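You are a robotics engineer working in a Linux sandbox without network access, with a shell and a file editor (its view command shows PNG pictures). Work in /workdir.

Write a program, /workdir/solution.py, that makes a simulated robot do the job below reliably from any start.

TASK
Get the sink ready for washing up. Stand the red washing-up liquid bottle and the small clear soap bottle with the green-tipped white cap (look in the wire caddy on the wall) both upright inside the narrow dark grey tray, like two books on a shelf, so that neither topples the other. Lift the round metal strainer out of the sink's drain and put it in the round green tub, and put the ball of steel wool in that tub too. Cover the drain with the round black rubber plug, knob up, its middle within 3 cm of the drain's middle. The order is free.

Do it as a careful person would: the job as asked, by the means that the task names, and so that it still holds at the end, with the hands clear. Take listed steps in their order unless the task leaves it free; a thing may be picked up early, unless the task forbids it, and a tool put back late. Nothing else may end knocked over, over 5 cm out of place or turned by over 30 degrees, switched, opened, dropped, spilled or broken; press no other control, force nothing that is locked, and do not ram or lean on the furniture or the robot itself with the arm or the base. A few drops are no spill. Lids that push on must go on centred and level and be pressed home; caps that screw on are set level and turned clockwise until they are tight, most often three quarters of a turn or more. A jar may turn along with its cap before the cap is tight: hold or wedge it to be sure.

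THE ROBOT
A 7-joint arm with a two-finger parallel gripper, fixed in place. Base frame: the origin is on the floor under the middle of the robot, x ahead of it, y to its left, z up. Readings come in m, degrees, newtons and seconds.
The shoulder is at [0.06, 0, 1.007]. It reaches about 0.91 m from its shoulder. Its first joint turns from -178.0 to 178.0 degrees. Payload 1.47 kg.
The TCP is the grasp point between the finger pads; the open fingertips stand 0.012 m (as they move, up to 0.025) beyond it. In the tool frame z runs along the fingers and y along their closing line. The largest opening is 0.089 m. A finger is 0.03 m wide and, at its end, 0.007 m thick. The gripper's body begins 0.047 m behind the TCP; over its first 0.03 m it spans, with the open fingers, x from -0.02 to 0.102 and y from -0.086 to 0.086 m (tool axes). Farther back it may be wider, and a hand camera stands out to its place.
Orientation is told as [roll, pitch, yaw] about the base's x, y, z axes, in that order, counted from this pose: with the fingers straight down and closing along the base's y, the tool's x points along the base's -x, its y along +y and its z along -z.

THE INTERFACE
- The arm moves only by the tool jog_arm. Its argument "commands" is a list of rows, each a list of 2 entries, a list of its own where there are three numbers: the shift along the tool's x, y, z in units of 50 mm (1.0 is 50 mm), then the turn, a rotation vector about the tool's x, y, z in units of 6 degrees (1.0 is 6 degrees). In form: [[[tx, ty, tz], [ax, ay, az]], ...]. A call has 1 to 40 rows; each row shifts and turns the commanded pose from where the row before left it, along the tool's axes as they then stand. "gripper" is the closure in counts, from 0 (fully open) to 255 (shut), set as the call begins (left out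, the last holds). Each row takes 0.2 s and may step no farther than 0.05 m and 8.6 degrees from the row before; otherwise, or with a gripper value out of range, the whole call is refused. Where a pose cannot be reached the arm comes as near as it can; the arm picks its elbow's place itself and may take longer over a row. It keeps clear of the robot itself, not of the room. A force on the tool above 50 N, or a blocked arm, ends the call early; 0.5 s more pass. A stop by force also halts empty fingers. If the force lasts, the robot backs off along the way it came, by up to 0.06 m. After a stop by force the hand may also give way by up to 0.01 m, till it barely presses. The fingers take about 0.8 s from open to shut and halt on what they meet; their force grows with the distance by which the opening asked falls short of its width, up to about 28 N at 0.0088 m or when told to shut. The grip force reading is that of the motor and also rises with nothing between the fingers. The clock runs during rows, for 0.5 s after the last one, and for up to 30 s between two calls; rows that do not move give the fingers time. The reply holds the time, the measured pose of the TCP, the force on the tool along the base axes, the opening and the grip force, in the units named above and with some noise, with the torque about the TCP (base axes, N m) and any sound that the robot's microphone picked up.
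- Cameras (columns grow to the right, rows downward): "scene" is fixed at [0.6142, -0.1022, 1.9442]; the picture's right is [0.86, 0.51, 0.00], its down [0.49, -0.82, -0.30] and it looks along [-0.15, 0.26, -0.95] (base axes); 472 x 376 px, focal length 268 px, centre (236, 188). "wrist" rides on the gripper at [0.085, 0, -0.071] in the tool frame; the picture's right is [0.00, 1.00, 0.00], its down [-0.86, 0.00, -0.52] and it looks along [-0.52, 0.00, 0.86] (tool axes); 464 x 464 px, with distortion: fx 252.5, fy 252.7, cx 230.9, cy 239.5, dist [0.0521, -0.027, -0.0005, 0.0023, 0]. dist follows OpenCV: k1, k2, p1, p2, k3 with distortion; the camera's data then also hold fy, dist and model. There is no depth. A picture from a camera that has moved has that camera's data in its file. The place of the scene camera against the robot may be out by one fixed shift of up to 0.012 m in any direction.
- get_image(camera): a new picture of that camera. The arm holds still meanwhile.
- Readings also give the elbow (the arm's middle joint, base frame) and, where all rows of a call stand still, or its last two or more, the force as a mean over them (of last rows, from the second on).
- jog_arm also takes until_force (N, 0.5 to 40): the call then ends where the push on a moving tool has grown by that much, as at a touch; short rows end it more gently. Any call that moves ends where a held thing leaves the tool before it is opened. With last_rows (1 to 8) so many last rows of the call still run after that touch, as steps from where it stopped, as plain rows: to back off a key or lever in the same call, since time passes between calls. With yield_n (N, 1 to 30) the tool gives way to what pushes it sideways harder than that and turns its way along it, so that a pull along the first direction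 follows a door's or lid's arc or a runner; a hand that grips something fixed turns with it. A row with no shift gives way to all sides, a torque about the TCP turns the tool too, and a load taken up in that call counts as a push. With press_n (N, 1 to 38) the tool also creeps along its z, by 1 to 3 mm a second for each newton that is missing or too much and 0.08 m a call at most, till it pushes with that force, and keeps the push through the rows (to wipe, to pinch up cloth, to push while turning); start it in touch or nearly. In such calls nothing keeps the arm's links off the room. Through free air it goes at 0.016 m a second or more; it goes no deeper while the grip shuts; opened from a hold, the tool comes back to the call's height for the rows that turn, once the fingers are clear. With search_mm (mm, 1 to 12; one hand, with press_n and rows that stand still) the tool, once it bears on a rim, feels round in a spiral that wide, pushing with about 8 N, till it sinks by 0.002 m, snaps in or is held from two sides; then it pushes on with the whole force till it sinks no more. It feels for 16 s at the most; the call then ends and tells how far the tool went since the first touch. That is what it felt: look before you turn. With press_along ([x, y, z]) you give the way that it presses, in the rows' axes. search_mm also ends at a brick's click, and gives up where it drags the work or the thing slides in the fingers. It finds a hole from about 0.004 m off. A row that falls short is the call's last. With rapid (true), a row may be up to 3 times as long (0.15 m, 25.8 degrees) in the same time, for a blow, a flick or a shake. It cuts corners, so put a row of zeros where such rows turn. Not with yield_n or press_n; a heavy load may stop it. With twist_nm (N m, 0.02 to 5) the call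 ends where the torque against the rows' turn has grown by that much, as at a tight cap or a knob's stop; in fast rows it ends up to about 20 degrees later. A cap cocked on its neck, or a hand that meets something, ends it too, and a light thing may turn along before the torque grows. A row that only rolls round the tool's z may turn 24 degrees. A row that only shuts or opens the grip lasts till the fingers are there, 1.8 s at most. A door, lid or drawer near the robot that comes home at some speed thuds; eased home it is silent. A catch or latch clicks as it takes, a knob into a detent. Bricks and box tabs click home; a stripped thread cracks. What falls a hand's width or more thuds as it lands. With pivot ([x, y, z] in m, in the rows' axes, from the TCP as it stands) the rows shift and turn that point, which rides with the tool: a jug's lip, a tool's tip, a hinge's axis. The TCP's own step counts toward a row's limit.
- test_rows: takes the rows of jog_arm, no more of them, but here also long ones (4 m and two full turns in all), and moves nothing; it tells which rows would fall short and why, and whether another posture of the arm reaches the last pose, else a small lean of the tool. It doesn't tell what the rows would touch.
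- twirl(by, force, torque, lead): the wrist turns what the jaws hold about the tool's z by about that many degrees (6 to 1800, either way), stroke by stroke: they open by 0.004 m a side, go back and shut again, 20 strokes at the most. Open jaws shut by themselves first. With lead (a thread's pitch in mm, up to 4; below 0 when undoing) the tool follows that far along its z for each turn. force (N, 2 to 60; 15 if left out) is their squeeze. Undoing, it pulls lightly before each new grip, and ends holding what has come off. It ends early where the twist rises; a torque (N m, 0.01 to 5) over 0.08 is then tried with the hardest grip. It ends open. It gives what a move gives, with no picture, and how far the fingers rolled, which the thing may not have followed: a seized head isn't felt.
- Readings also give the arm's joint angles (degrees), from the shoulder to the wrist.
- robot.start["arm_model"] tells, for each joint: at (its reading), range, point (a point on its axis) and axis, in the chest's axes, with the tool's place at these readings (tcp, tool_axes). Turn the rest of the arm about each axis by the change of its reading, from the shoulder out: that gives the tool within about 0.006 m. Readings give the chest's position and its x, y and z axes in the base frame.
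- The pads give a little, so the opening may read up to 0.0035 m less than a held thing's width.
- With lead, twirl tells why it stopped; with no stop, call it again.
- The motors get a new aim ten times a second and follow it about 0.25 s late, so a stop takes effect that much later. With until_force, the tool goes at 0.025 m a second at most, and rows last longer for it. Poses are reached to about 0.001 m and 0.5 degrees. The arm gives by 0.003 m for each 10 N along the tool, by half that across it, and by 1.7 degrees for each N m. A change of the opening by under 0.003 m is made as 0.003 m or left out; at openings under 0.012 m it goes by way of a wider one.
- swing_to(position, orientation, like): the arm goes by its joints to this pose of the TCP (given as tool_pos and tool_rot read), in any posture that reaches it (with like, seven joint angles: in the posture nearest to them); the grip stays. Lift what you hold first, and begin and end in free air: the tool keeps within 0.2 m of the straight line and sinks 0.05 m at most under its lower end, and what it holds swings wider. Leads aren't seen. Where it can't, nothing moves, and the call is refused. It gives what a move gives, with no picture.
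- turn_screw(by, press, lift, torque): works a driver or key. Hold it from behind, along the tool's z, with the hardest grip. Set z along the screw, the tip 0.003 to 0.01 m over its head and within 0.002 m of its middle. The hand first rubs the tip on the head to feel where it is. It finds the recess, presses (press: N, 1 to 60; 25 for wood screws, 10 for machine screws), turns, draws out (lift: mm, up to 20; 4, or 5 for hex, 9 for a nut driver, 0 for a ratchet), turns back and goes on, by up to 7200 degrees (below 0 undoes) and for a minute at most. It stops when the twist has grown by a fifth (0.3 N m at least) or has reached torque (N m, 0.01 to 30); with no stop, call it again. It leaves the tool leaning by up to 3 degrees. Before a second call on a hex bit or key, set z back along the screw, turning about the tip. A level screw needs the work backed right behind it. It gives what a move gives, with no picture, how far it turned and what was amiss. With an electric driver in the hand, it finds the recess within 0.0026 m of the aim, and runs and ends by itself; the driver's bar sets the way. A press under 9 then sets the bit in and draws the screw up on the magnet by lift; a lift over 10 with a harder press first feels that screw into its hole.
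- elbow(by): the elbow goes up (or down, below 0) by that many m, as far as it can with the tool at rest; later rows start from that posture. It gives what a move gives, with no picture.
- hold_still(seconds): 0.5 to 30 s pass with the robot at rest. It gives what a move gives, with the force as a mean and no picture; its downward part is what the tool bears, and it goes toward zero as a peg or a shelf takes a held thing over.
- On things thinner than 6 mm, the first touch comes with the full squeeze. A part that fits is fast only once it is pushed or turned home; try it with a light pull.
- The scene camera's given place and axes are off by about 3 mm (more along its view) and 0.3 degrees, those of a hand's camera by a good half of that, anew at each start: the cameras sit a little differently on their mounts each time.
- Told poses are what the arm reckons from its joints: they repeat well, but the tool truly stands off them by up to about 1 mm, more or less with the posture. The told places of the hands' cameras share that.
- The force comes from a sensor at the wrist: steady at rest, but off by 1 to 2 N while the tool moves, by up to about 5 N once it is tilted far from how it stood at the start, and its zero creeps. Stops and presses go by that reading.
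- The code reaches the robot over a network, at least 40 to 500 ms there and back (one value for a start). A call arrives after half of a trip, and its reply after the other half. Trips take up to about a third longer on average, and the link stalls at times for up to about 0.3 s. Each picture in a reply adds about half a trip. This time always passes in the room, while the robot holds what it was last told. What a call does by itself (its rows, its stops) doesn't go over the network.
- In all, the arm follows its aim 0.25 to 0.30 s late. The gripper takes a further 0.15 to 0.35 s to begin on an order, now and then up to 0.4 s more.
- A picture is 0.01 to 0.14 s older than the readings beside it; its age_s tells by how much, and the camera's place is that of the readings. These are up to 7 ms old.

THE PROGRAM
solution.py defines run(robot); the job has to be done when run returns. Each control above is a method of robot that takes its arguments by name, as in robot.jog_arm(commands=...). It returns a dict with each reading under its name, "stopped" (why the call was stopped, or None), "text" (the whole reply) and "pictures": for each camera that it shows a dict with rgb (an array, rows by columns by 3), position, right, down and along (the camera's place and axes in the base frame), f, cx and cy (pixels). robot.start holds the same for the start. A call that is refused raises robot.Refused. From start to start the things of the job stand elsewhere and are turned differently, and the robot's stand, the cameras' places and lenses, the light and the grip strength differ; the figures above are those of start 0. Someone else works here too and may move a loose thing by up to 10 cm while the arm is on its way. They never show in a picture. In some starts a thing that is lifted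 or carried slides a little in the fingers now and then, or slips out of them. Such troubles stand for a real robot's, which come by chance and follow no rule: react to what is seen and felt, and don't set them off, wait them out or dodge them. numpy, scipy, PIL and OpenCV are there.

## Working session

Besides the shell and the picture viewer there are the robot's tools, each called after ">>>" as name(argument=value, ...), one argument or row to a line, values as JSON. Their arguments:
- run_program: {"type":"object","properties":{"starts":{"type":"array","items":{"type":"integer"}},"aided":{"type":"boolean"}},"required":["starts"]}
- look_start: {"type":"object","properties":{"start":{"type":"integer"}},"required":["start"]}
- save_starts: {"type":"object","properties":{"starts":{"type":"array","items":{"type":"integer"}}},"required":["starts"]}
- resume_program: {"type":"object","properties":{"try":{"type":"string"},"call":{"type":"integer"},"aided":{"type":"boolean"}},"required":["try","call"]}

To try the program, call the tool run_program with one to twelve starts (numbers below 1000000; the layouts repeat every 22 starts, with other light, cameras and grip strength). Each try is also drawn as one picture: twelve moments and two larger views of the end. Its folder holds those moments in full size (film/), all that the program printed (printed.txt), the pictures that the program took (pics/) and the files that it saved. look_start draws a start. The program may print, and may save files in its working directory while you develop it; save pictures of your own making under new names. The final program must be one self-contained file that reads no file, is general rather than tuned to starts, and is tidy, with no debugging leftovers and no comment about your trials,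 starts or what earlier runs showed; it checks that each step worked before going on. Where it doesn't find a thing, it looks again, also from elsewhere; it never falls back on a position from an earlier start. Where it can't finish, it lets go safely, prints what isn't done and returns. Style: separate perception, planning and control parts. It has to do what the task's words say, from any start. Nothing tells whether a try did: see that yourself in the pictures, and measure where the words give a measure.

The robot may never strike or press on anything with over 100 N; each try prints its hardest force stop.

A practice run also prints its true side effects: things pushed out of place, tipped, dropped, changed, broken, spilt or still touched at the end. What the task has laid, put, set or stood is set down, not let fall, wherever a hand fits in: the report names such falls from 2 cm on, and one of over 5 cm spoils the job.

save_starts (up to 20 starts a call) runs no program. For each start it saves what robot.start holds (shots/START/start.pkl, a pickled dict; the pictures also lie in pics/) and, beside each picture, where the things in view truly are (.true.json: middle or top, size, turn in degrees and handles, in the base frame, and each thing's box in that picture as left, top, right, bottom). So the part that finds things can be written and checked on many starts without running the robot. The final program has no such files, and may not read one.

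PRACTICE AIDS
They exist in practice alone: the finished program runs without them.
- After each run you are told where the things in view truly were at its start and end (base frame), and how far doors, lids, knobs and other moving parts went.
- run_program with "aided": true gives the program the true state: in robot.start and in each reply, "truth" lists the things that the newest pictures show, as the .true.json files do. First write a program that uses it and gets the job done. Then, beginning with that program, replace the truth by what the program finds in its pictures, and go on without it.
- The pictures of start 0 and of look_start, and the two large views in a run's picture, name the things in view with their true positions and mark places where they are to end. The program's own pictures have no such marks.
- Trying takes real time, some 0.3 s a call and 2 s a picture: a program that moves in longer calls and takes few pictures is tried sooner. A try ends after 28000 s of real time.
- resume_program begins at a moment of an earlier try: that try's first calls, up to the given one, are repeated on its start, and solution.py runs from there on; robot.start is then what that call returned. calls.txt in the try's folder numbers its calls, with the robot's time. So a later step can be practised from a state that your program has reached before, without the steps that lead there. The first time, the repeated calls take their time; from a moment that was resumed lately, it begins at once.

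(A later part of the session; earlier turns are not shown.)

```bash
cd /workdir && cat src/c_planning.py
```

```text
# ======================================================================================
# Planning
# ======================================================================================

def hand_axes(azimuth, lean):
    """Tool axes with the fingers leaning from straight down to an azimuth, camera uppermost."""
    z = heading(azimuth) * np.sin(lean) - UP * np.cos(lean)
    x = heading(azimuth) * np.cos(lean) + UP * np.sin(lean)
    return np.stack([x, np.cross(z, x), z], axis=1)


def facing(axes):
    """The azimuth of tool axes whose closing line is level."""
    return float(np.arctan2(axes[0, 1], -axes[1, 1]))


def turn_between(a, b):
    return float(Rotation.from_matrix(a @ b.T).magnitude())


def between(a, b, share):
    turn = Rotation.from_matrix(b.axes @ a.axes.T).as_rotvec()
    return Pose(a.place + share * (b.place - a.place),
                Rotation.from_rotvec(share * turn).as_matrix() @ a.axes)


class Kinematics:
    """The arm's model; every method works on many postures at once."""

    def __init__(self, start):
        model = start["arm_model"]
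        chest = Pose(np.array(start["chest position"], float), np.array(start["chest axes"], float).T)
        self.rest, self.limits = np.radians(model["at"]), np.radians(model["range"])
        self.points = chest.outer(model["point"])
        self.axes = unit(np.array(model["axis"]) @ chest.axes.T)
        self.tool = Pose(chest.outer(model["tcp"]),
                         Rotation.from_matrix(chest.axes @ np.array(model["tool_axes"]).T).as_matrix())

    def azimuth(self, point):
        """The direction from the shoulder to a point."""
        return float(np.arctan2(point[1] - self.points[0, 1], point[0] - self.points[0, 0]))

    def chain(self, joints):
        """The joints' points and axes, and the tool's place and axes."""
        turn, shift = np.tile(np.eye(3), (len(joints), 1, 1)), np.zeros((len(joints), 3))
        points, axes = [], []
        for point, axis, angle in zip(self.points, self.axes, (joints - self.rest).T):
            points.append(turn @ point + shift)
            axes.append(turn @ axis)
            turn = turn @ Rotation.from_rotvec(angle[:, None] * axis).as_matrix()
            shift = points[-1] - turn @ point
        return np.stack(points, 1), np.stack(axes, 1), turn @ self.tool.place + shift, turn @ self.tool.axes

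    def pose(self, joints):
        _, _, places, axes = self.chain(joints[None])
        return Pose(places[0], axes[0])

    def solve(self, poses):
        """Elbow-up postures for tool poses, and which of them truly reach their pose."""
        places, goals = np.array([p.place for p in poses]), np.array([p.axes for p in poses])
        joints = np.tile(np.radians([0.0, 15, 0, 100, 0, 50, 0]), (len(poses), 1))
        joints[:, 0] = [self.azimuth(p.outer([0, 0, -0.24])) for p in poses]
        joints[:, 6] = 0.8 * wrap(joints[:, 0] - [facing(axes) for axes in goals])
        unwanted = np.array([0, 0, 0.35, 0, 0.12, 0, 0.03])
        for count in range(45):
            points, axes, place, turn = self.chain(joints)
            twist = Rotation.from_matrix(goals @ turn.transpose(0, 2, 1)).as_rotvec()
            miss = np.concatenate([places - place, 0.25 * twist], axis=1)
            jacobian = np.concatenate([np.cross(axes, place[:, None] - points), 0.25 * axes], axis=2)
            inverse = jacobian @ np.linalg.inv(jacobian.transpose(0, 2, 1) @ jacobian + 1e-4 * np.eye(6))
            relax = -unwanted * joints * (2.0 if count < 36 else 0.0)
            rest = miss - np.einsum("nij,ni->nj", jacobian, relax)
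            step = relax + np.einsum("nij,nj->ni", inverse, rest)
            step *= np.minimum(1, 0.3 / (np.abs(step).max(axis=1, keepdims=True) + 1e-9))
            joints = np.clip(joints + step, self.limits[:, 0] + 8 * DEG, self.limits[:, 1] - 8 * DEG)
            joints[:, 3] = np.maximum(joints[:, 3], 36 * DEG)
        return joints, np.linalg.norm(miss, axis=1) < 5e-4

    def spheres(self, joints, extra):
        """Balls that fill the arm, and further ones (x, y, z, radius) that ride with the tool."""
        points, axes, place, turn = self.chain(joints)
        elbow, wrist, flange = points[:, 3], points[:, 5], points[:, 6]
        forearm = wrist - 0.14 * axes[:, 4]
        balls = [(elbow + d * axes[:, 3], 0.06) for d in (-0.06, 0.02)]
        balls += [(elbow + share * (forearm - elbow), 0.055) for share in (0.35, 0.7, 1.0)]
        balls += [(wrist - d * axes[:, 4] - 0.06 * axes[:, 5], 0.04) for d in (0.05, 0.1)]
        balls += [(wrist + d * axes[:, 5], 0.049) for d in (-0.065, -0.035, 0.0, 0.03)]
        balls += [(flange + d * axes[:, 6], 0.045) for d in (-0.115, -0.075, -0.035, 0.005, 0.04)]
        centres = np.concatenate([np.stack([centre for centre, _ in balls], axis=1),
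                                  np.einsum("nij,kj->nki", turn, extra[:, :3]) + place[:, None]], axis=1)
        return centres, np.concatenate([[radius for _, radius in balls], extra[:, 3]])


@dataclass(frozen=True)
class Load:
    """A thing in the hand, and its pose in the tool's frame."""
    name: str
    pose: Pose


def hand_balls(opening, fingers=True, load=None):
    """Balls (x, y, z, radius) in the tool's frame that fill the hand, its camera and its load."""
    balls = [(0.085, 0, -0.075, 0.028), (0.06, 0, -0.1, 0.03)]
    for side in (-1, 1):
        balls += [(0, side * 0.018, -0.07, 0.026), (0, side * (opening / 4 + 0.046), -0.058, 0.019)]
        if fingers:
            balls += [(0, side * (opening / 2 + 0.01), -0.025, 0.018)]
            balls += [(x, side * (opening / 2 + 0.003), fingertip(opening) - 0.008, 0.009)
                      for x in (-0.008, 0.008)]
    if load:
        shape = SHAPES[load.name]
        radius = min(shape.height / 2, shape.half[1], 0.012)
        for z in np.linspace(radius, max(shape.height - radius, radius), 1 + int(shape.height / 0.035)):
            for way in np.arange(8) * np.pi / 4:
                spot = heading(way) * [*(shape.half - radius), 0] + z * UP
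                balls.append((*load.pose.outer(spot), radius + 0.002))
    return np.array(balls)


class Obstacles:
    """The fixed kitchen and the loose things, as boxes, rods and upright tubes."""

    def __init__(self, room, things):
        self.room, self.things = room, things
        x0, x1, y0, y1 = BASIN
        front, wall = WORKTOP[0], 0.255
        blocks = np.array([
            (front, x0, -2, 2, 0, COUNTER_Z + 0.003), (x1 - 0.015, wall, -2, 2, 0, COUNTER_Z + 0.003),
            (front, wall, -2, y0 + 0.015, 0, COUNTER_Z), (front, wall, y1 - 0.015, 2, 0, COUNTER_Z),
            (front, wall, -2, 2, 0, DRAIN_Z - 0.005),           # the basin's floor
            (wall, 1, -2, 2, 0, 1.07), (0.29, 1, -2, 2, 0, 3),  # wall and window
            (0.25, 1, 0.16, 2, 0, 3), (0.25, 1, -2, -0.28, 0, 3),   # curtains
            (0.163, wall, 0.008, 0.26, 0.9, CADDY_RAIL_Z),      # caddy
            (0.165, 0.2, -0.33, -0.215, 1.03, 1.31),            # towel
            (0.058, 0.2, -0.595, -0.345, 0.8, 0.87),            # utensil holder: pan
            (0.095, 0.2, -0.595, -0.345, 0.8, 1.05),            # utensil holder: rack
            (0.19, wall, -0.69, -0.31, 0.8, 1.08),              # cutting board
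            (-0.33, 0.0, -0.93, -0.865, 0.8, 0.885),            # bottle brush
            (-0.12, wall, -1.5, -0.97, 0.8, 0.96),              # dish rack
            (0.12, 0.22, 0.1, 0.27, 0.8, 0.86),                 # soap dish
            (-0.15, wall, 0.45, 1.2, 0.8, 1.1),                 # pots and paper roll
        ], float)
        self.boxes = [(Pose(block.reshape(3, 2).mean(axis=1)), np.diff(block.reshape(3, 2)).ravel() / 2)
                      for block in blocks]
        self.rods = [
            ((0.17, -2, 1.3), (0.17, 2, 1.3), 0.012),                   # rail
            ((0.155, 0.145, 1.135), (0.165, 0.135, 1.32), 0.024),       # hanging brush
            ((0.163, -0.128, 0.97), (0.163, -0.128, 1.06), 0.033),      # mixer
            ((0.163, -0.128, 1.075), (0.095, -0.187, 1.088), 0.018),    # its lever
            ((0.21, -0.21, 1.01), (0.21, -0.05, 1.01), 0.03),           # its pipes
            ((0.163, -0.128, 0.965), (0.03, -0.245, 0.985), 0.018),     # spout
            ((0.02, -0.252, 0.975), (0.02, -0.252, 0.915), 0.022),      # its outlet
            ((0.13, 0.26, 0.84), (0.11, 0.25, 0.99), 0.045),            # filter tap
            ((0.08, -0.67, 0.94), (0.14, -0.67, 0.94), 0.02),           # colander's handle
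        ]
        self.tubes = [((0.107, -0.819, z), -1, radius, 0.95 - z)        # colander
                      for z, radius in ((0.82, 0.1), (0.86, 0.118), (0.915, 0.135))]
        for name, pose in things.items():
            shape, pose = SHAPES[name], room.inverse() @ pose
            if shape.is_round:
                self.tubes.append((pose.place, 0.07 if name == "tub" else -1, shape.half[0], shape.height))
            else:
                height = shape.sections[-2, 0] if name in CAPS else shape.height
                self.boxes.append((pose @ Pose(UP * height / 2), np.array([*shape.half, height / 2])))
            if name in CAPS:
                self.rods.append((pose.outer(UP * height), pose.outer(UP * (CAPS[name].height - 0.012)), 0.02))

    def without(self, *names):
        return Obstacles(self.room, {k: pose for k, pose in self.things.items() if k not in names})

    def distance(self, points, counter=True):
        """From each point to the nearest obstacle; below 0 inside one."""
        points = self.room.inner(points)
        least = np.full(points.shape[:-1], np.inf)
        excesses = [np.abs(pose.inner(points)) - half for pose, half in self.boxes[0 if counter else 5:]]
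        for foot, inner, outer, height in self.tubes:
            offset = points - foot
            radius = np.linalg.norm(offset[..., :2], axis=-1)
            excesses.append(np.stack([np.maximum(inner - radius, radius - outer),
                                      np.abs(offset[..., 2] - height / 2) - height / 2], axis=-1))
        for excess in excesses:
            least = np.minimum(least, np.linalg.norm(np.maximum(excess, 0), axis=-1)
                               + np.minimum(excess.max(axis=-1), 0))
        for a, b, radius in self.rods:
            along, offset = np.subtract(b, a), points - a
            share = np.clip(offset @ along / (along @ along), 0, 1)
            least = np.minimum(least, np.linalg.norm(offset - share[..., None] * along, axis=-1) - radius)
        return least


@dataclass(frozen=True)
class Grip:
    """How a thing is taken from above."""
    low: float          # the fingers' lowest corner, above the thing's foot
    bite: float         # the middle of the held part, above that corner
    width: float        # of the held part
    held: tuple         # the least and most opening that tells it is held
    opening: float      # on the way in
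    release: float      # opening when letting go
    lift: float         # straight up, to get it clear
    leans: tuple        # degrees, the most liked first
    rolls: tuple = (0,)     # degrees by which the hand may tip sideways


GRIPS = {
    "soap": Grip(0.090, 0.011, 0.032, (0.018, 0.042), 0.064, 0.052, 0.074, (37, 42, 48)),
    "red": Grip(0.188, 0.008, 0.031, (0.024, 0.038), 0.070, 0.056, 0.095, (25, 20, 30, 15, 36, 8)),
    "wool": Grip(0.003, 0.012, 0.050, (0.012, 0.056), 0.076, 0.058, 0.060,
                 (20, 25, 15, 30, 8, 35, 41, 48, 55, 62, 68), (0, -14, 14)),
    "strainer": Grip(0.005, 0.016, 0.008, (0.003, 0.013), 0.032, 0.024, 0.065, (15, 20, 10, 25, 30, 35)),
    "plug": Grip(0.014, 0.011, 0.017, (0.008, 0.026), 0.058, 0.040, 0.040, (8, 0, 15, 22)),
}
HOVER = 0.075
LEG_COST = 0.5


def grasp_pose(grip, thing, azimuth, lean, roll=0.0):
    """The tool pose that has a standing thing's axis in the middle of the pads."""
    axes, slope = hand_axes(azimuth, lean), max(np.tan(lean), 1e-6)
    near, far = -grip.bite * slope, min(grip.bite / slope, 0.03 / np.cos(lean) - grip.bite * slope)
    corner = thing.place + grip.low * UP - heading(azimuth) * (near + far) / 2
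    if roll:
        axes = Rotation.from_rotvec(roll * heading(azimuth)).as_matrix() @ axes
        corner = corner + abs(np.sin(roll)) * 0.44 * grip.opening * UP
    return Pose(corner - axes @ [-0.015, 0, fingertip(grip.width)], axes)


def approach_pose(name, grasp):
    """Where the hand waits and looks before it goes in."""
    return grasp.shifted(-0.06 * grasp.axes[:, 2] + 0.02 * UP if name == "soap" else HOVER * UP)


@dataclass(frozen=True)
class Goal:
    """Where a thing is to be set down."""
    pose: Pose
    rise: float             # the way in begins so far above it
    cost: float = 0.0
    beyond: float = 0.0     # the wool goes so much farther, as the hand faces


class Planner:
    """Chooses grasps, places to look from, and ways between poses."""

    def __init__(self, start, mount):
        self.arm = Kinematics(start)
        self.mount = mount      # the wrist camera's pose in the tool's frame

    def clearance(self, joints, obstacles, balls):
        centres, radii = self.arm.spheres(joints, balls)
        return (obstacles.distance(centres) - radii).min(axis=1)

    def strain(self, poses, obstacles, balls):
        """A cost for each tool pose: high near obstacles or the arm's limits, inf where it can't be."""
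        joints, reached = self.arm.solve(poses)
        gap = self.clearance(joints, obstacles, balls)
        cost = (3 * np.maximum(1 - gap / 0.035, 0) ** 2
                + np.maximum(60 * DEG - joints[:, 3], 0) ** 2 / (20 * DEG) ** 2
                + np.maximum(joints[:, 3] - 150 * DEG, 0) ** 2 / (15 * DEG) ** 2
                + joints ** 2 @ [0, 0, 0.3, 0, 0.15, 0, 0.05])
        return np.where(reached & (gap > 0.002), cost, np.inf)

    def stroke_strain(self, pairs, obstacles, opening):
        """The cost of short straight strokes, each given by its two ends."""
        cost = self.strain([pose for pair in pairs for pose in pair], obstacles,
                           hand_balls(opening, fingers=False))
        return cost.reshape(-1, 2).max(axis=1)

    def setting_poses(self, name, held, goal):
        """Tool poses that bring a held thing to a goal; the wool may be set down at any lean."""
        azimuths = self.arm.azimuth(goal.pose.place) + np.arange(-60, 61, 15) * DEG
        if name == "wool":
            return [grasp_pose(GRIPS[name], goal.pose.shifted(goal.beyond * heading(azimuth)),
                               azimuth, lean * DEG)
                    for azimuth in azimuths for lean in (10, 17, 24, 30, 36, 42)]
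        turns = (0.0, np.pi)
        if SHAPES[name].is_round:
            turns = azimuths - facing(goal.pose.axes @ held.axes.T)
        return [Pose(goal.pose.place, about_z(turn) @ goal.pose.axes) @ held.inverse() for turn in turns]

    def placings(self, name, helds, goals, obstacles, liked=None):
        """For each pose of a thing in the tool's frame: the cost, goal and tool pose of its best
        setting down. Tool axes near `liked` are preferred."""
        if name == "wool" and len(helds) > 1:
            return self.placings(name, helds[:1], goals, obstacles, liked) * len(helds)
        options = [(index, goal, tool) for index, held in enumerate(helds) for goal in goals
                   for tool in self.setting_poses(name, held, goal)]
        costs = self.stroke_strain([(tool, tool.shifted(goal.rise * UP)) for _, goal, tool in options],
                                   obstacles.without(name), GRIPS[name].release)
        best = [(np.inf, None, None)] * len(helds)
        for cost, (index, goal, tool) in zip(costs, options):
            cost += goal.cost + (0 if liked is None else turn_between(liked, tool.axes))
            if cost < best[index][0]:
                best[index] = (cost, goal, tool)
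        return best

    def transfer(self, name, goals, obstacles):
        """The cost and the (azimuth, lean, roll) of the best grasp from which a goal can be reached."""
        thing, grip = obstacles.things[name], GRIPS[name]
        azimuths = self.arm.azimuth(thing.place) + np.arange(-120, 121, 10) * DEG
        slopes = list(product(grip.leans, grip.rolls))
        angles = [(azimuth, lean * DEG, roll * DEG) for lean, roll in slopes for azimuth in azimuths]
        grasps = [grasp_pose(grip, thing, *pair) for pair in angles]
        around = obstacles.without(name)
        costs = np.maximum(*(self.stroke_strain(
            [(grasp, end(grasp)) for grasp in grasps], around, opening) for end, opening in (
                (lambda grasp: approach_pose(name, grasp), grip.opening),
                (lambda grasp: grasp.shifted(grip.lift * UP), grip.width))))
        costs += np.repeat([0.06 * grip.leans.index(lean) + 1.2 * bool(roll) for lean, roll in slopes],
                           len(azimuths))
        chosen = np.flatnonzero(np.isfinite(costs))
        if SHAPES[name].is_round:
            chosen = np.argmin(costs.reshape(len(slopes), -1), axis=1) + len(azimuths) * np.arange(len(slopes))
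        if len(chosen) == 0:
            return np.inf, None
        placings = self.placings(name, [grasps[k].inverse() @ thing for k in chosen], goals, obstacles)
        totals = costs[chosen] + [placing[0] for placing in placings]
        best = int(np.argmin(totals))
        return totals[best], angles[chosen[best]] if np.isfinite(totals[best]) else None

    def sequence(self, names, room, things):
        """The best order for moving some things, and the end of the tray for the soap (1 or -1)."""
        def cost(order, side):
            placed, total = dict(things), 0.3 * order.index("wool") if "wool" in order else 0.0
            for rank, name in enumerate(order):
                if {name, HOLDERS[name]} - {None} <= set(placed):
                    goals = goals_for(name, placed, room, side)
                    total += min(self.transfer(name, goals, Obstacles(room, placed))[0], 30 - 2 * rank)
                    placed[name] = goals[0].pose
            return total

        last = [name for name in ("strainer", "plug") if name in names]
        orders = [order for order in permutations(name for name in names if name not in last)
                  if [name for name in order if name in CAPS] != ["red", "soap"]]
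        options = list(product(orders, (1, -1) if set(CAPS) <= set(names) else (1,)))
        order, side = min(options, key=lambda option: cost(*option)) if len(options) > 1 else options[0]
        return [*order, *last], side

    def vantage(self, target, distance, obstacles, balls, slant=0.0, turn=0.0):
        """A tool pose that shows a point from about `slant` off straight above, or None.

        `turn` is the liked azimuth, counted from the arm's own direction.
        """
        sight = Rotation.from_rotvec([0, 10 * DEG, 0]).apply(self.mount.axes[:, 2])
        poses, costs = [], []
        for swing, far, lean in product(np.arange(-45, 46, 15) * DEG, (1.0, 0.85, 1.2, 1.45),
                                        np.arange(10, 81, 7) * DEG):
            axes = hand_axes(self.arm.azimuth(target) + turn + swing, lean)
            way = axes @ sight
            poses.append(Pose(target - far * distance * way - axes @ self.mount.place, axes))
            costs.append(((np.arccos(-way[2]) - slant) / (22 * DEG)) ** 2 + (swing / (40 * DEG)) ** 2
                         + (np.log(far) / 0.3) ** 2)
        costs = costs + self.strain(poses, obstacles, balls)
        return poses[np.argmin(costs)] if np.isfinite(costs.min()) else None

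    def standoff(self, above, rim, obstacles, balls):
        """A pose short of `above` from which the camera sees past the load to a holder's rim."""
        back = -heading(facing(above.axes))
        poses, costs = [], []
        for far, rise in product((0.07, 0.05, 0.09, 0.03), (0.02, 0.05, 0.09)):
            poses.append(above.shifted(far * back + rise * UP))
            seen = (poses[-1] @ self.mount).inner(rim)
            cut_off = np.mean(np.abs(seen[:, :2]).max(axis=1) > 0.85 * seen[:, 2])
            costs.append(((far - 0.07) / 0.035) ** 2 + 8 * rise + 8 * cut_off)
        costs = costs + self.strain(poses, obstacles, balls)
        return poses[np.argmin(costs)] if np.isfinite(costs.min()) else above

    def route(self, joints, tool, goal, obstacles, balls, load=None):
        """Postures to swing through, one after the other, to a tool pose; None if there is no way."""
        aside = np.cross(UP, unit(goal.place - tool.place + 1e-6))
        top = max(tool.place[2], goal.place[2])
        stops = [end.shifted(rise * UP - back * heading(self.arm.azimuth(end.place)))
                 for end in (tool, goal) for rise, back in product((0, 0.04, 0.09, 0.16, 0.24), (0, 0.08))
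                 if rise or back]
        for share, shift, z in product((0.25, 0.5, 0.75), (-0.12, 0, 0.12), (0.98, 1.08, 1.18, top)):
            middle = between(tool, goal, share)
            stops.append(Pose(at_height(middle.place + shift * aside, z), middle.axes))
        postures, reached = self.arm.solve([goal] + stops)
        if not reached[0]:
            return None
        reached[1:] &= self.clearance(postures[1:], obstacles, balls) > 0.02
        nodes = np.vstack([joints, postures[reached]])
        least_gap = min(0.008, self.clearance(nodes[:2], obstacles, balls).min() - 0.006)

        def leg_costs(legs, count=None):
            a, b = nodes[np.transpose(legs)]
            count = count or 6 + int(np.abs(b - a).max() / (2.5 * DEG))
            return self.leg_costs(a, b, count, obstacles, balls, load, least_gap)

        if leg_costs([(0, 1)])[0] < joint_travel(nodes[0], nodes[1]) + 2 * LEG_COST:
            return nodes[1:2]
        legs = np.transpose(np.triu_indices(len(nodes), 1))
        costs, checked = np.full((len(nodes),) * 2, np.inf), set()
        costs[tuple(legs.T)] = leg_costs(legs, 3)
        while path := shortest_path(costs):
            fresh = [leg for leg in map(tuple, np.sort([path[:-1], path[1:]], axis=0).T) if leg not in checked]
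            if not fresh:
                return nodes[path[1:]]
            checked.update(fresh)
            costs[tuple(np.transpose(fresh))] = leg_costs(fresh)
        return None

    def leg_costs(self, a, b, count, obstacles, balls, load, least_gap):
        """What swings between postures cost in travel, near misses, and tilting or baring a load."""
        joints = np.linspace(a, b, count)
        once, again = np.unique(joints.reshape(-1, 7).round(6), axis=0, return_inverse=True)
        again = again.reshape(count, -1)
        gap = self.clearance(once, obstacles, balls)[again]
        places, axes = (values[again] for values in self.arm.chain(once)[2:])
        risk = 60 * np.maximum(1 - gap / 0.04, 0) ** 2
        if load:
            ups = axes[..., 2, :]
            wobble = np.linalg.norm(ups - np.linspace(ups[0], ups[-1], count), axis=-1)
            overhang = WORKTOP[0] + 0.06 - obstacles.room.inner(places)[..., 0]
            risk += 2 * (wobble / (5 * DEG)) ** 2 + 150 * np.maximum(overhang, 0)
            risk += 15 * np.maximum(places[..., 2] - COUNTER_Z - 0.1, 0)
        steps = np.linalg.norm(np.diff(places, axis=0), axis=-1) + 0.002
        costs = LEG_COST + joint_travel(a, b) + np.sum(steps * (risk[1:] + risk[:-1]) / 2, axis=0)
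        sinks = places[..., 2].min(axis=0) < places[[0, -1], :, 2].min(axis=0) - 0.04
        return np.where(sinks | (gap.min(axis=0) < least_gap), np.inf, costs)


def joint_travel(a, b):
    return np.linalg.norm((a - b) * [2, 2, 1, 1.5, 0.5, 0.7, 0.4], axis=-1)


def shortest_path(costs):
    """The cheapest chain of nodes from node 0 to node 1, or None."""
    totals, before = dijkstra(np.where(np.isfinite(costs), costs, 0), directed=False, indices=0,
                              return_predecessors=True)
    if not np.isfinite(totals[1]):
        return None
    path = [1]
    while path[0] != 0:
        path.insert(0, int(before[path[0]]))
    return path


def goals_for(name, things, room, side):
    """Where a thing may be set down. `side` (1 or -1) tells the soap's end of the tray."""
    if name == "plug":
        return [Goal(Pose(at_height(room.place, DRAIN_Z)), 0.05)]
    if name in CAPS:
        tray, other = things["tray"], things.get("red" if name == "soap" else "soap")
        way = room.axes[:, 1] * (side if name == "soap" else -side)
        if other and stands_in("tray", tray, other.place):
            way = tray.place - other.place
        along = np.copysign(0.05 if name == "soap" else 0.044, way @ tray.axes[:, 0])
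        place = at_height(tray.outer([along, 0, 0]), TRAY_FLOOR_Z)
        return [Goal(Pose(place, about_z(tray.yaw)), 0.094)]
    tub = at_height(things["tub"].place, TUB_FLOOR_Z)
    if name == "wool":
        return [Goal(Pose(tub + high * UP), 0.078 - high, cost + 100 * high, beyond)
                for beyond, cost in ((0.031, 0), (0.015, 1.5), (0.0, 2.5)) for high in (0, 0.009)]
    wool = things.get("wool")
    away = at_height(tub - wool.place, 0) if wool and stands_in("tub", things["tub"], wool.place) else 0 * UP
    return [Goal(Pose(tub + share * away * min(0.5, 0.014 / (np.linalg.norm(away) + 1e-9))), 0.076, 1 - share)
            for share in (1, 0)]


def parking_goals(name, obstacles):
    """Free places on the worktop, well back from its edge, to stand a thing for a while."""
    x0, x1, y0, y1 = WORKTOP
    yaw = obstacles.things.get("tray", obstacles.room).yaw
    spots = obstacles.room.outer([(x, y, COUNTER_Z) for x in np.arange(x0 + 0.08, x1, 0.03)
                                  for y in np.arange(y0 + 0.08, y1 - 0.08, 0.03)])
    margins = obstacles.without(name).distance(spots + 0.01 * UP, counter=False) - SHAPES[name].half[0]
    turns = (0,) if SHAPES[name].is_round else (0, 45, -45, 90)
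    return [Goal(Pose(spots[k], about_z(yaw + turn * DEG)), 0.04, abs(turn) / 90 + max(1 - margins[k] / 0.05, 0))
            for k in np.argsort(-margins)[:12] if margins[k] > 0.012 for turn in turns]
```

```bash
cd /workdir && cat src/d_control.py src/e_job.py
```

```text
# ======================================================================================
# Control
# ======================================================================================

class Setback(Exception):
    """A step didn't work; the job takes stock and tries again."""


class Arm:
    """The robot's calls in terms of poses, with its newest readings."""

    FINGERS_DOWN = np.diag([-1.0, 1.0, -1.0])
    STILL = [[0.0, 0.0, 0.0], [0.0, 0.0, 0.0]]
    MOST_ROWS = 40
    TOUCH = 3.0     # N

    def __init__(self, robot):
        self.robot, self.load, self.dropped = robot, None, None
        self._read(robot.start)
        wrist = View(robot.start["pictures"]["wrist"])
        self.mount = self.tool.inverse() @ Pose(wrist.eye, wrist.axes)

    def _read(self, reply):
        turn = Rotation.from_euler("xyz", reply["tool_rot"], degrees=True).as_matrix()
        self.tool = Pose(np.array(reply["tool_pos"], float), turn @ self.FINGERS_DOWN)
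        self.joints = np.radians(reply["joint angles"])
        self.opening = float(np.clip(reply["grip_width"], 0, FULL_OPENING))
        self.force = np.array(reply["wrist_force"], float)
        self.stopped = reply.get("stopped")

    def _moved(self, reply):
        """Takes in a move's readings; a load that has left the fingers is a setback."""
        self._read(reply)
        if self.load and (not self.holds(self.load.name) or "left" in (self.stopped or "")):
            self.load, self.dropped = None, self.load
            raise Setback(f"the {self.dropped.name} slipped")

    def holds(self, name):
        least, most = GRIPS[name].held
        return least <= self.opening <= most

    def look_round(self):
        return View(self.robot.get_image(camera="scene")["pictures"]["scene"])

    def look(self):
        view = View(self.robot.get_image(camera="wrist")["pictures"]["wrist"])
        view.hide_hand(self.tool, self.opening)
        return view

    def swing(self, pose, joints):
        """Goes by the joints to a pose; False if the robot refuses."""
        angles = Rotation.from_matrix(pose.axes @ self.FINGERS_DOWN).as_euler("xyz", degrees=True)
        try:
            reply = self.robot.swing_to(position=pose.place.tolist(), orientation=angles.tolist(),
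                                        like=np.degrees(joints).tolist())
        except self.robot.Refused:
            return False
        self._moved(reply)
        if self.stopped:
            raise Setback("the arm was stopped on its way")
        return True

    def slide(self, goal, step=0.02, touch=None):
        """Goes straight to a pose in rows of `step`; False if something stops it on the way."""
        start = self.tool
        count = int(np.ceil(max(np.linalg.norm(goal.place - start.place) / step,
                                turn_between(goal.axes, start.axes) / (4 * DEG), 1)))
        poses = [between(start, goal, k / count) for k in range(count + 1)]
        rows = [[(a.inner(b.place) / 0.05).tolist(),
                 (Rotation.from_matrix(a.axes.T @ b.axes).as_rotvec() / (6 * DEG)).tolist()]
                for a, b in zip(poses, poses[1:])]
        guard = {} if touch is None else {"until_force": touch}
        for first in range(0, count, self.MOST_ROWS):
            self._moved(self.robot.jog_arm(commands=rows[first:first + self.MOST_ROWS], **guard))
            if self.stopped:
                return False
        return True

    def feel(self, goal, slow=0.012):
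        """Goes straight to a pose, slowly over the last stretch; False at a touch on the way."""
        gap = np.linalg.norm(goal.place - self.tool.place)
        if gap > slow + 0.003 and not self.slide(between(self.tool, goal, 1 - slow / gap), 0.004, self.TOUCH):
            return False
        return self.slide(goal, 0.0015, self.TOUCH)

    def set_opening(self, opening):
        closure = int(round(255 * (1 - opening / FULL_OPENING)))
        self._read(self.robot.jog_arm(commands=[self.STILL] * 6, gripper=closure))


class Pilot:
    """Takes the arm from pose to pose, clear of all that is known to stand about."""

    def __init__(self, arm, planner, scene):
        self.arm, self.planner, self.scene = arm, planner, scene

    def obstacles(self):
        return Obstacles(self.scene.room, self.scene.things)

    def balls(self):
        return hand_balls(self.arm.opening, load=self.arm.load)

    def go(self, pose):
        postures = self.planner.route(self.arm.joints, self.arm.tool, pose, self.obstacles(),
                                      self.balls(), self.arm.load)
        if postures is None:
            raise Setback("there is no free way")
        for joints in postures:
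            self._swing(joints)

    def _swing(self, joints, splits=2):
        if not self.arm.swing(self.planner.arm.pose(joints), joints):
            if splits == 0:
                raise Setback("the arm refuses the way")
            self._swing((self.arm.joints + joints) / 2, splits - 1)
            self._swing(joints, splits - 1)

    def look_at(self, point, distance, slant=0.0, turn=0.0):
        pose = self.planner.vantage(point, distance, self.obstacles(), self.balls(), slant, turn)
        if pose is None:
            raise Setback("there is no place to look from")
        self.go(pose)
        return self.arm.look()
# ======================================================================================
# The job
# ======================================================================================

class Scout:
    """Takes the camera to the things and keeps the scene up to date."""

    SIDES = ((10 * DEG, 0.0), (30 * DEG, 35 * DEG), (30 * DEG, -35 * DEG))      # slant and turn

    def __init__(self, pilot):
        self.pilot, self.arm, self.scene = pilot, pilot.arm, pilot.scene

    def find_kitchen(self):
        """Finds the sink in the scene camera's picture, and then its drain from close by."""
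        scene = self.scene
        for _ in range(3):
            view = self.arm.look_round()
            sink = find_room(view)
            if sink.support > 0.5:
                break
            self.arm.slide(self.arm.tool.shifted(0.06 * UP - 0.03 * unit(at_height(self.arm.tool.place, 0))))
        else:
            raise Setback("the sink isn't to be seen")
        scene.room = sink.pose
        for name in ("red", "tray", "tub", "plug"):
            scene.spot(view, name, WORKTOP, COUNTER_Z)
        guess = at_height(scene.room.place, DRAIN_Z)
        for slant, turn in self.SIDES:
            with suppress(Setback):
                view = self.pilot.look_at(guess, 0.3, slant - 10 * DEG, turn)
                drain, clarity = find_rings(view, guess, (0.052, 0.074), 0.04)
                if clarity > 0.3:
                    scene.room = Pose(at_height(drain, 0), scene.room.axes)
                    scene.spot(view, "strainer", scene.around(drain, 0.01), STRAINER_SEAT_Z)
                    return
        raise Setback("the drain isn't to be seen")

    def survey(self):
        """One look over the worktop brings up to date what still stands about there."""
        scene = self.scene
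        self.arm.set_opening(FULL_OPENING)
        view = self.pilot.look_at(scene.room.outer([-0.15, -0.57, COUNTER_Z]), 0.42, 10 * DEG)
        for name in ("red", "tray", "tub", "plug", "wool"):
            if name not in scene.things:
                scene.spot(view, name, WORKTOP, COUNTER_Z)
            elif scene.things[name].place[2] == COUNTER_Z and not scene.refresh(view, name):
                if view.share_seen(scene.things[name].outer(bulk(name))) > 0.9:
                    scene.lost.add(name)

    def search(self, name):
        """Looks for a thing in every place where it may be, and from several sides."""
        self.scene.lost.add(name)
        if not self.arm.load:
            self.arm.set_opening(FULL_OPENING)
        for (slant, turn), (rectangle, z) in product(self.SIDES, self.scene.haunts(name)):
            x0, x1, y0, y1 = rectangle
            middle = self.scene.room.outer([(x0 + x1) / 2, (y0 + y1) / 2, z + SHAPES[name].height / 2])
            with suppress(Setback):
                view = self.pilot.look_at(middle, 0.2 + 0.35 * (x1 - x0), slant, turn)
                if self.scene.spot(view, name, rectangle, z):
                    if name == "soap" and not self.scene.is_done(name):
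                        self.measure_soap()
                    return
        raise Setback(f"the {name} isn't to be seen")

    def measure_soap(self):
        """Tells how the clear bottle is turned, from its faint outline in several views."""
        things, views = self.scene.things, []
        for slant, turn in ((40, -15), (15, 0), (40, 25)):
            with suppress(Setback):
                views.append(self.pilot.look_at(things["soap"].place + 0.08 * UP, 0.2, slant * DEG, turn * DEG))
                self.scene.refresh(views[-1], "soap")
        if views:
            yaws, place = np.arange(0, 180, 4) * DEG, things["soap"].place
            things["soap"] = Pose(place, about_z(yaws[np.argmax(soap_yaw_scores(views, place, yaws))]))

    def inspect(self):
        """Looks again at all that counts as done; what doesn't show in its place counts as lost."""
        scene = self.scene
        self.arm.set_opening(FULL_OPENING)
        for holder in (None, "tub", "tray"):
            unseen = {name for name in HOLDERS if HOLDERS[name] == holder and scene.is_done(name)}
            for slant, turn in self.SIDES:
                if unseen:
                    with suppress(Setback):
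                        middle = np.mean([scene.things[name].place + SHAPES[name].height / 2 * UP
                                          for name in unseen], axis=0)
                        view = self.pilot.look_at(middle, 0.32, slant, turn)
                        if holder:
                            scene.refresh(view, holder)
                        unseen = {name for name in unseen if not scene.confirm(view, name)}
            scene.lost |= unseen


class Handler:
    """Picks things up and sets them down."""

    def __init__(self, pilot, scout):
        self.pilot, self.scout = pilot, scout
        self.arm, self.planner, self.scene = pilot.arm, pilot.planner, pilot.scene
        self.side = 1       # the soap's end of the tray

    def goals(self, name):
        return goals_for(name, self.scene.things, self.scene.room, self.side)

    def parking(self, name):
        return parking_goals(name, self.pilot.obstacles())

    def is_at(self, name, pose):
        """Whether a new picture shows a thing close to a pose."""
        if not self.scene.confirm(self.arm.look(), name):
            self.scene.lost.add(name)
        return name not in self.scene.lost and apart(pose.place, self.scene.things[name].place) < 0.008

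    def close_in(self, name):
        """Brings the open hand in on a thing, looking as it goes; gives the grasp."""
        grip, arm, things = GRIPS[name], self.arm, self.scene.things
        for _ in range(5):
            pose, obstacles = things[name], self.pilot.obstacles()
            angles = (self.planner.transfer(name, self.goals(name), obstacles)[1]
                      or self.planner.transfer(name, self.parking(name), obstacles)[1])
            if angles is None:
                self.scene.lost.add(name)
                raise Setback(f"the {name} can't be reached")
            arm.set_opening(grip.opening)
            self.pilot.go(approach_pose(name, grasp_pose(grip, pose, *angles)))
            if self.is_at(name, pose):
                grasp = grasp_pose(grip, things[name], *angles)
                arm.slide(approach_pose(name, grasp))
                arm.slide(between(arm.tool, grasp, 0.5), 0.005, arm.TOUCH)
                if self.is_at(name, things[name]):
                    return grasp_pose(grip, things[name], *angles)
                arm.slide(approach_pose(name, grasp))
            if name in self.scene.lost:
                self.scout.search(name)
            elif name == "soap":
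                self.scout.measure_soap()
        raise Setback(f"the {name} doesn't stay put")

    def pick(self, name):
        grip, arm = GRIPS[name], self.arm
        grasp = self.close_in(name)
        arm.feel(grasp)
        if np.linalg.norm(arm.tool.place - grasp.place) < 0.005:
            arm.set_opening(0.0)
        if np.linalg.norm(arm.tool.place - grasp.place) > 0.006 or not arm.holds(name):
            arm.set_opening(grip.opening)
            arm.slide(approach_pose(name, grasp))
            raise Setback(f"the fingers missed the {name}")
        thing = self.scene.things.pop(name)
        self.scene.lost.add(name)
        held = arm.tool.inverse() @ thing
        arm.load = Load(name, Pose(held.place * [1, 0, 1], held.axes))
        if not arm.slide(arm.tool.shifted(grip.lift * UP), 0.006, 8.0):
            arm.feel(grasp)
            self.release()
            raise Setback(f"the {name} is caught")
        if within(self.scene.room.inner(thing.place), CADDY):
            arm.slide(arm.tool.shifted(-0.11 * self.scene.room.axes[:, 0]), 0.015)

    def placing(self, goals, liked=None):
        load = self.arm.load
        _, goal, tool = self.planner.placings(load.name, [load.pose], goals, self.pilot.obstacles(), liked)[0]
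        if goal is None:
            raise Setback(f"the {load.name} can't be set down")
        return goal, tool

    def look_past_load(self, doubted):
        """A view with the load hidden; it first shows whether the red bottle has turned in the fingers."""
        arm, view = self.arm, self.arm.look()
        if arm.load.name == "red":
            arm.load = Load("red", arm.tool.inverse() @ red_hang(view, arm.tool @ arm.load.pose, doubted))
        view.hide((arm.tool @ arm.load.pose).outer(bulk(arm.load.name)), margin=8)
        return view

    def line_up(self, name, doubted):
        """Brings the load over its goal, by what the camera shows of both; gives goal and tool pose."""
        arm, pilot, scene, holder = self.arm, self.pilot, self.scene, HOLDERS[name]
        goal, tool = self.placing(self.goals(name))
        if holder is None:
            pilot.go(tool.shifted(goal.rise * UP))
            return goal, tool
        rim = SHAPES[holder].rings[-1]
        for _ in range(4):
            pilot.go(self.planner.standoff(tool.shifted(goal.rise * UP), scene.things[holder].outer(rim),
                                           pilot.obstacles(), pilot.balls()))
            if not scene.refresh(self.look_past_load(doubted), holder):
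                scene.lost.add(holder)
                raise Setback(f"the {holder} isn't where it was")
            goal, tool = self.placing(self.goals(name), tool.axes)
            pilot.go(tool.shifted(goal.rise * UP))
            view = self.look_past_load(doubted)
            if scene.confirm(view, holder) or view.share_seen(scene.things[holder].outer(rim * [0.6, 0.6, 1])) < 0.5:
                goal, tool = self.placing(self.goals(name), tool.axes)
                if (np.linalg.norm(tool.place + goal.rise * UP - arm.tool.place) < 0.025
                        and turn_between(tool.axes, arm.tool.axes) < 20 * DEG):
                    return goal, tool
        raise Setback(f"the {holder} doesn't stay put")

    def lower(self, goal, tool):
        """Lowers the load till it is borne; False if that is on the way, as on a rim."""
        arm = self.arm
        arm.slide(tool.shifted(goal.rise * UP), 0.01)
        if arm.load.name in CAPS and goal.rise > 0.08 and not arm.feel(tool.shifted(0.066 * UP), 0.022):
            return False
        arm.feel(tool.shifted(-0.004 * UP), 0.016)
        return arm.tool.place[2] - tool.place[2] < 0.035

    def release(self):
        """Lets go of a load that is borne or has slipped, draws back, and looks how it stands."""
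        arm, load = self.arm, self.arm.load or self.arm.dropped
        self.scene.expect(load.name, arm.tool @ load.pose)
        arm.load = arm.dropped = None
        arm.set_opening(GRIPS[load.name].release)
        if within(self.scene.room.inner(arm.tool.place), CADDY):
            arm.slide(approach_pose(load.name, arm.tool), 0.01)
        else:
            arm.slide(arm.tool.shifted(HOVER * UP), 0.01)
        self.scene.confirm(arm.look(), load.name)

    def place(self, name):
        for count, aside in enumerate((0.0, 0.0, 0.0, 0.004, -0.004)):
            goal, tool = self.line_up(name, doubted=count > 0)
            tool = tool.shifted(aside * goal.pose.axes[:, 1])
            if self.lower(goal, tool):
                return self.release()
            self.arm.slide(tool.shifted(goal.rise * UP), 0.01)
        raise Setback(f"the {name} doesn't go in")

    def free_hand(self):
        """After a setback, stands what is still held on a free spot, or else on what is under it."""
        arm = self.arm
        for _ in range(2):
            with suppress(Setback):
                if arm.load:
                    goal, tool = self.placing(self.parking(arm.load.name))
                    self.pilot.go(tool.shifted(goal.rise * UP))
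                    self.lower(goal, tool)
                    self.release()
        with suppress(Setback):
            if arm.load:
                arm.feel(arm.tool.shifted((BASIN_Z - arm.tool.place[2]) * UP))
        if arm.load or arm.dropped:
            self.release()


class Job:
    """Moves the things one by one, and takes stock after each."""

    STEPS = {"wool": "put the steel wool in the tub", "soap": "stand the soap bottle in the tray",
             "red": "stand the red bottle in the tray", "strainer": "put the strainer in the tub",
             "plug": "cover the drain with the plug"}
    MOST_TRIES = 6

    def __init__(self, robot):
        self.arm, self.scene = Arm(robot), Scene()
        self.planner = Planner(robot.start, self.arm.mount)
        pilot = Pilot(self.arm, self.planner, self.scene)
        self.scout = Scout(pilot)
        self.handler = Handler(pilot, self.scout)
        self.tries, self.troubles = Counter(), {}

    def undone(self):
        return [name for name in self.STEPS if not self.scene.is_done(name)]

    def due(self):
        """What is still worth a try; the plug waits while the strainer is in the drain."""
        names = [name for name in self.undone() if self.tries[name] < self.MOST_TRIES]
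        strainer = self.scene.things.get("strainer")
        if "strainer" not in names and strainer and strainer.place[2] < DRAIN_Z:
            return [name for name in names if name != "plug"]
        return names

    def attempt(self, name):
        self.tries[name] += 1
        try:
            for needed in (HOLDERS[name], name):
                if needed in self.scene.lost:
                    self.scout.search(needed)
            if not self.scene.is_done(name):
                self.handler.pick(name)
                self.handler.place(name)
        except Setback as trouble:
            self.troubles[name] = str(trouble)
            self.handler.free_hand()

    def work(self):
        self.scout.find_kitchen()
        with suppress(Setback):
            self.scout.search("soap")
        while self.due():
            with suppress(Setback):
                self.scout.survey()
            order, self.handler.side = self.planner.sequence(self.due(), self.scene.room, self.scene.things)
            self.attempt(order[0])
            if not self.due():
                self.scout.inspect()

    def run(self):
        try:
            self.work()
        except Setback as trouble:
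            print(f"Stopped: {trouble}.")
        for name in self.undone():
            print(f"Not done: {self.STEPS[name]} ({self.troubles.get(name, 'not seen in its place')}).")


def run(robot):
    Job(robot).run()
```

```bash
cd /workdir && cat dev/hook.py; cat dev/e8.py; cat dev/sum.sh; ls dev runs | head -120
```

```text
# ---- development hook (not part of the final program)
import pickle as _pickle, time as _time, traceback as _tb
_NAMES={'washing-up liquid bottle':'red','dish soap bottle':'soap','drain strainer':'strainer','small plastic tub':'tub','steel scourer':'wool','sink plug':'plug','storage tray':'tray','plug hole':'drain'}
_D=dict(n=0,truth={},t=0,shots=[],job=None)
_F=open('log.txt','w')
def _log(*a): print('%6.1f'%_D['t'],*a,flush=True,file=_F)
def _truth(r):
    for t in r.get('truth') or []:
        n=_NAMES.get(t['name'])
        if n:
            old=_D['truth'].get(n); held=_D.setdefault('held',set()); c=np.array(t.get('centre',t.get('top')))
            job=_D['job']
            if job and job.arm.load: held.add(job.arm.load.name)
            was=n in held
            if was and not (job.arm.load and job.arm.load.name==n): held.discard(n); _log('   REST',n,t.get('centre'),'tilt',t.get('tilt'))
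            if old is not None and job and not was and np.linalg.norm(c-np.array(old.get('centre',old.get('top'))))>0.004: _log('   TRUTH',n,old.get('centre'),'->',t.get('centre'),'yaw',old.get('yaw'),t.get('yaw'),'tilt',t.get('tilt'))
            _D['truth'][n]=t
def _err(n,pose):
    t=_D['truth'].get(n)
    if not t: return ''
    c=np.array(t.get('centre',t.get('top'))); h=t['size'][2]/2 if len(t['size'])>2 else 0
    e=(pose.outer([0,0,h])-c)*1000
    return 'err %.1f %.1f %.1f'%tuple(e)+(' yaw %.1f'%np.degrees(wrap(pose.yaw-np.radians(t['yaw']+(90 if n=='drain' else 0)),np.pi)) if n in('red','soap','tray','drain') else '')+(' truetilt %s'%t['tilt'] if t.get('tilt') else '')
class _Robot:
    def __init__(s,r): s.r=r; s.start=r.start; s.Refused=r.Refused; _truth(r.start)
    def __getattr__(s,k):
        f=getattr(s.r,k)
        def call(**kw):
            try: r=f(**kw)
            except s.Refused as e: _log('   REFUSED',k,str(e)[:160]); raise
            _D['t']=r.get('time',_D['t']); _truth(r)
            if k=='get_image':
                job=_D['job']; _D['n']+=1
                tag='/'.join(f.name for f in _tb.extract_stack()[:-1] if not f.name.startswith(('_','<')) and f.name not in('run','look','call','main','work','attempt','look_at'))
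                _pickle.dump(dict(picture=r['pictures'][kw['camera']],truth=r.get('truth'),tag=tag,tool=(job.arm.tool.place,job.arm.tool.axes),opening=job.arm.opening,room=job.scene.room and (job.scene.room.place,job.scene.room.axes),
                    load=job.arm.load and (job.arm.load.name,job.arm.load.pose.place,job.arm.load.pose.axes),things={k:(p.place,p.axes) for k,p in job.scene.things.items()}),open('v%03d.pkl'%_D['n'],'wb'))
                _log('  pic',_D['n'],tag)
            elif r.get('stopped') or kw.get('gripper')==255 or 'sound' in r and r['sound']: _log('  ',k,r.get('tool_pos'),'w',r.get('grip_width'),'F',r.get('wrist_force'),r.get('sound',''),(r.get('stopped') or '').replace('the force on the tool changed by as much as was asked; the commanded pose now lies on the row','TOUCH')[:28 if 'as was asked' in (r.get('stopped') or '') else 250])
            return r
        return call
def _wrap(cls,name,after):
    f=getattr(cls,name)
    def _g(self,*a,**k):
        t0=_time.process_time()
        try: r=f(self,*a,**k)
        except Setback as e: _log('SETBACK in',name,e); raise
        after(self,r,a,_time.process_time()-t0); return r
    setattr(cls,name,_g)
_ft=find_thing
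def find_thing(view,name,room,rectangle,z,*a):
    s=_ft(view,name,room,rectangle,z,*a)
    _log('    find',name,'%.2f'%(rectangle[1]-rectangle[0]),'none' if s is None else 'sup %.2f vis %.2f %s'%(s.support,s.visible,_err(name,s.pose)))
    return s
_tc=tub_contents
def tub_contents(*a):
    r=_tc(*a); _log('    find tub contents %.3f'%r[1]); return r
_wrap(Scout,'find_kitchen',lambda j,r,a,t:_log('room',_err('drain',j.scene.room.shifted(DRAIN_Z*UP))))
_wrap(Scout,'measure_soap',lambda j,r,a,t:_log('soap',_err('soap',j.scene.things['soap'])))
_wrap(Planner,'sequence',lambda j,r,a,t:_log('order',*r[0],r[1],'cpu %.1f'%t))
_wrap(Handler,'close_in',lambda j,r,a,t:_log('grasp',a[0],'az %.0f lean %.0f'%(np.degrees(facing(r.axes)-j.scene.room.yaw),np.degrees(np.arccos(-r.axes[2,2]))),_err(a[0],j.scene.things[a[0]])))
_wrap(Handler,'pick',lambda j,r,a,t:_log('picked',a[0],'cpu %.1f'%t))
_wrap(Handler,'place',lambda j,r,a,t:_log('placed',a[0],'cpu %.1f'%t))
_wrap(Handler,'line_up',lambda j,r,a,t:_log('lined',a[0],'az %.0f lean %.0f'%(np.degrees(facing(r[1].axes)-j.scene.room.yaw),np.degrees(np.arccos(-r[1].axes[2,2]))),'held',_err(a[0],j.arm.tool@j.arm.load.pose),'tilt %.1f'%np.degrees((j.arm.tool@j.arm.load.pose).tilt)))
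_wrap(Handler,'lower',lambda j,r,a,t:_log('lowered',r,'%.1f mm'%(1000*(j.arm.tool.place[2]-a[1].place[2]))))
_wrap(Scout,'search',lambda j,r,a,t:_log('searched',a[0]))
_wrap(Scout,'inspect',lambda j,r,a,t:_log('inspected, lost:',j.scene.lost))
_wrap(Pilot,'look_at',lambda j,r,a,t:None)
_wrap(Handler,'free_hand',lambda j,r,a,t:_log('FREED'))
def run(robot):
    job=Job(_Robot(robot)); _D['job']=job
    try: job.run()
    except Exception: _log('EXC',_tb.format_exc()[-700:]); print('EXC',_tb.format_exc()[-120:])
    _log('END cpu %.0f'%_time.process_time(),'undone',job.undone(),dict(job.tries))
from common import *
S=load_src('abc')
R=[]
for f in sorted(glob.glob('/workdir/runs/0[01][089]*/v*.pkl')):
    r=pickle.load(open(f,'rb'))
    if not r['load'] or r['load'][0]!='red' or not r['truth'] or 'dist' not in r['picture']: continue
    tr={t['name']:t for t in r['truth']}
    if 'washing-up liquid bottle' not in tr: continue
    b=tr['washing-up liquid bottle']; c=tr.get('cap of the red washing-up liquid bottle')
    r=unpack(S,r); r['id']=f.split('/')[-2].replace('_start','_')+':'+f[-7:-4]; r['b']=b; r['c']=c; R.append(r)
print(len(R),sum(r['c'] is not None for r in R)); print(R[0]['b'])
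first={}
for r in R: r['nom']=first.setdefault(r['id'].split(':')[0]+str(round(r['opening'],3)) if 0 else r['id'].split(':')[0],r['load'].pose)
def ev(label,fn):
    E=[]
    for r in R:
        if r['id'].startswith(('010_11','010_9')): continue
        p=fn(r); c=np.array(r['b']['centre']); e=(p.outer([0,0,0.101])-c)*1000; e=r['tool'].axes[:,1]@e, S.heading(S.facing(r['tool'].axes))@e, e[2]
        E.append([*e,np.degrees(S.wrap(p.yaw-np.radians(r['b']['yaw']),np.pi))])
    E=np.array(E); print(label,'mean',E.mean(0).round(1),'rms',np.sqrt((E**2).mean(0)).round(1),'max',np.abs(E).max(0).round(1))
ev('nominal',lambda r:r['tool']@r['nom'])
for H in ():
    ev(str(H),lambda r:S.fit_red(r['view'],r['tool']@r['nom'],np.array(H)).pose)
print([ (r['id'],r['b'].get('tilt',0)) for r in R if r['b'].get('tilt',0)>1])
ev('hang',lambda r:S.red_hang(r['view'],r['tool']@r['nom'],False))
ev('hang doubted',lambda r:S.red_hang(r['view'],r['tool']@r['nom'],True))
for r in R:
    if r['id'].startswith('010_11:03'):
        p=S.red_hang(r['view'],r['tool']@r['load'].pose,False); print(r['id'],((p.outer([0,0,0.101])-r['b']['centre'])*1000).round(1),np.degrees(S.wrap(p.yaw-np.radians(r['b']['yaw']),np.pi)).round())
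#!/bin/bash
for d in /workdir/runs/$1*; do echo "== $(basename $d)"; grep "SETBACK\|TRUTH\|EXC\|Error\|END\|REFUSED\|FREED\|lost\|lowered False\|left the\|thud\|searched [^s]\|searched str" $d/log.txt | grep -v "lost: set()" | awk '{k=$0; sub(/^ *[0-9.]+ /,"",k); sub(/SETBACK in [a-z_]+/,"S",k); if(k!=p)print; p=k}' | cut -c1-${2:-130} | head -${3:-14}; done
dev:
cam.py
common.py
dbg1.py
e1.py
e2.py
e3.py
e4.py
e5.py
e6.py
e7.py
e8.py
explib.py
hook.py
kin.py
mc.py
mc2.py
mc3.py
mont.py
mp.py
mv.py
sum.sh
t1.py
t10.py
t2.py
t3.py
t4.py
t5.py
t6.py
t7.py
t8.py
t9.py
tab.py
tab2.py

runs:
003_start1
004_start3
005_start1
006_start1
007_start0
007_start1
007_start10
007_start3
008_start0
008_start10
008_start15
008_start17
008_start2
008_start3
008_start4
008_start6
009_start15
009_start17
009_start5
009_start6
010_start1
010_start11
010_start12
010_start13
010_start17
010_start7
010_start8
010_start9
```

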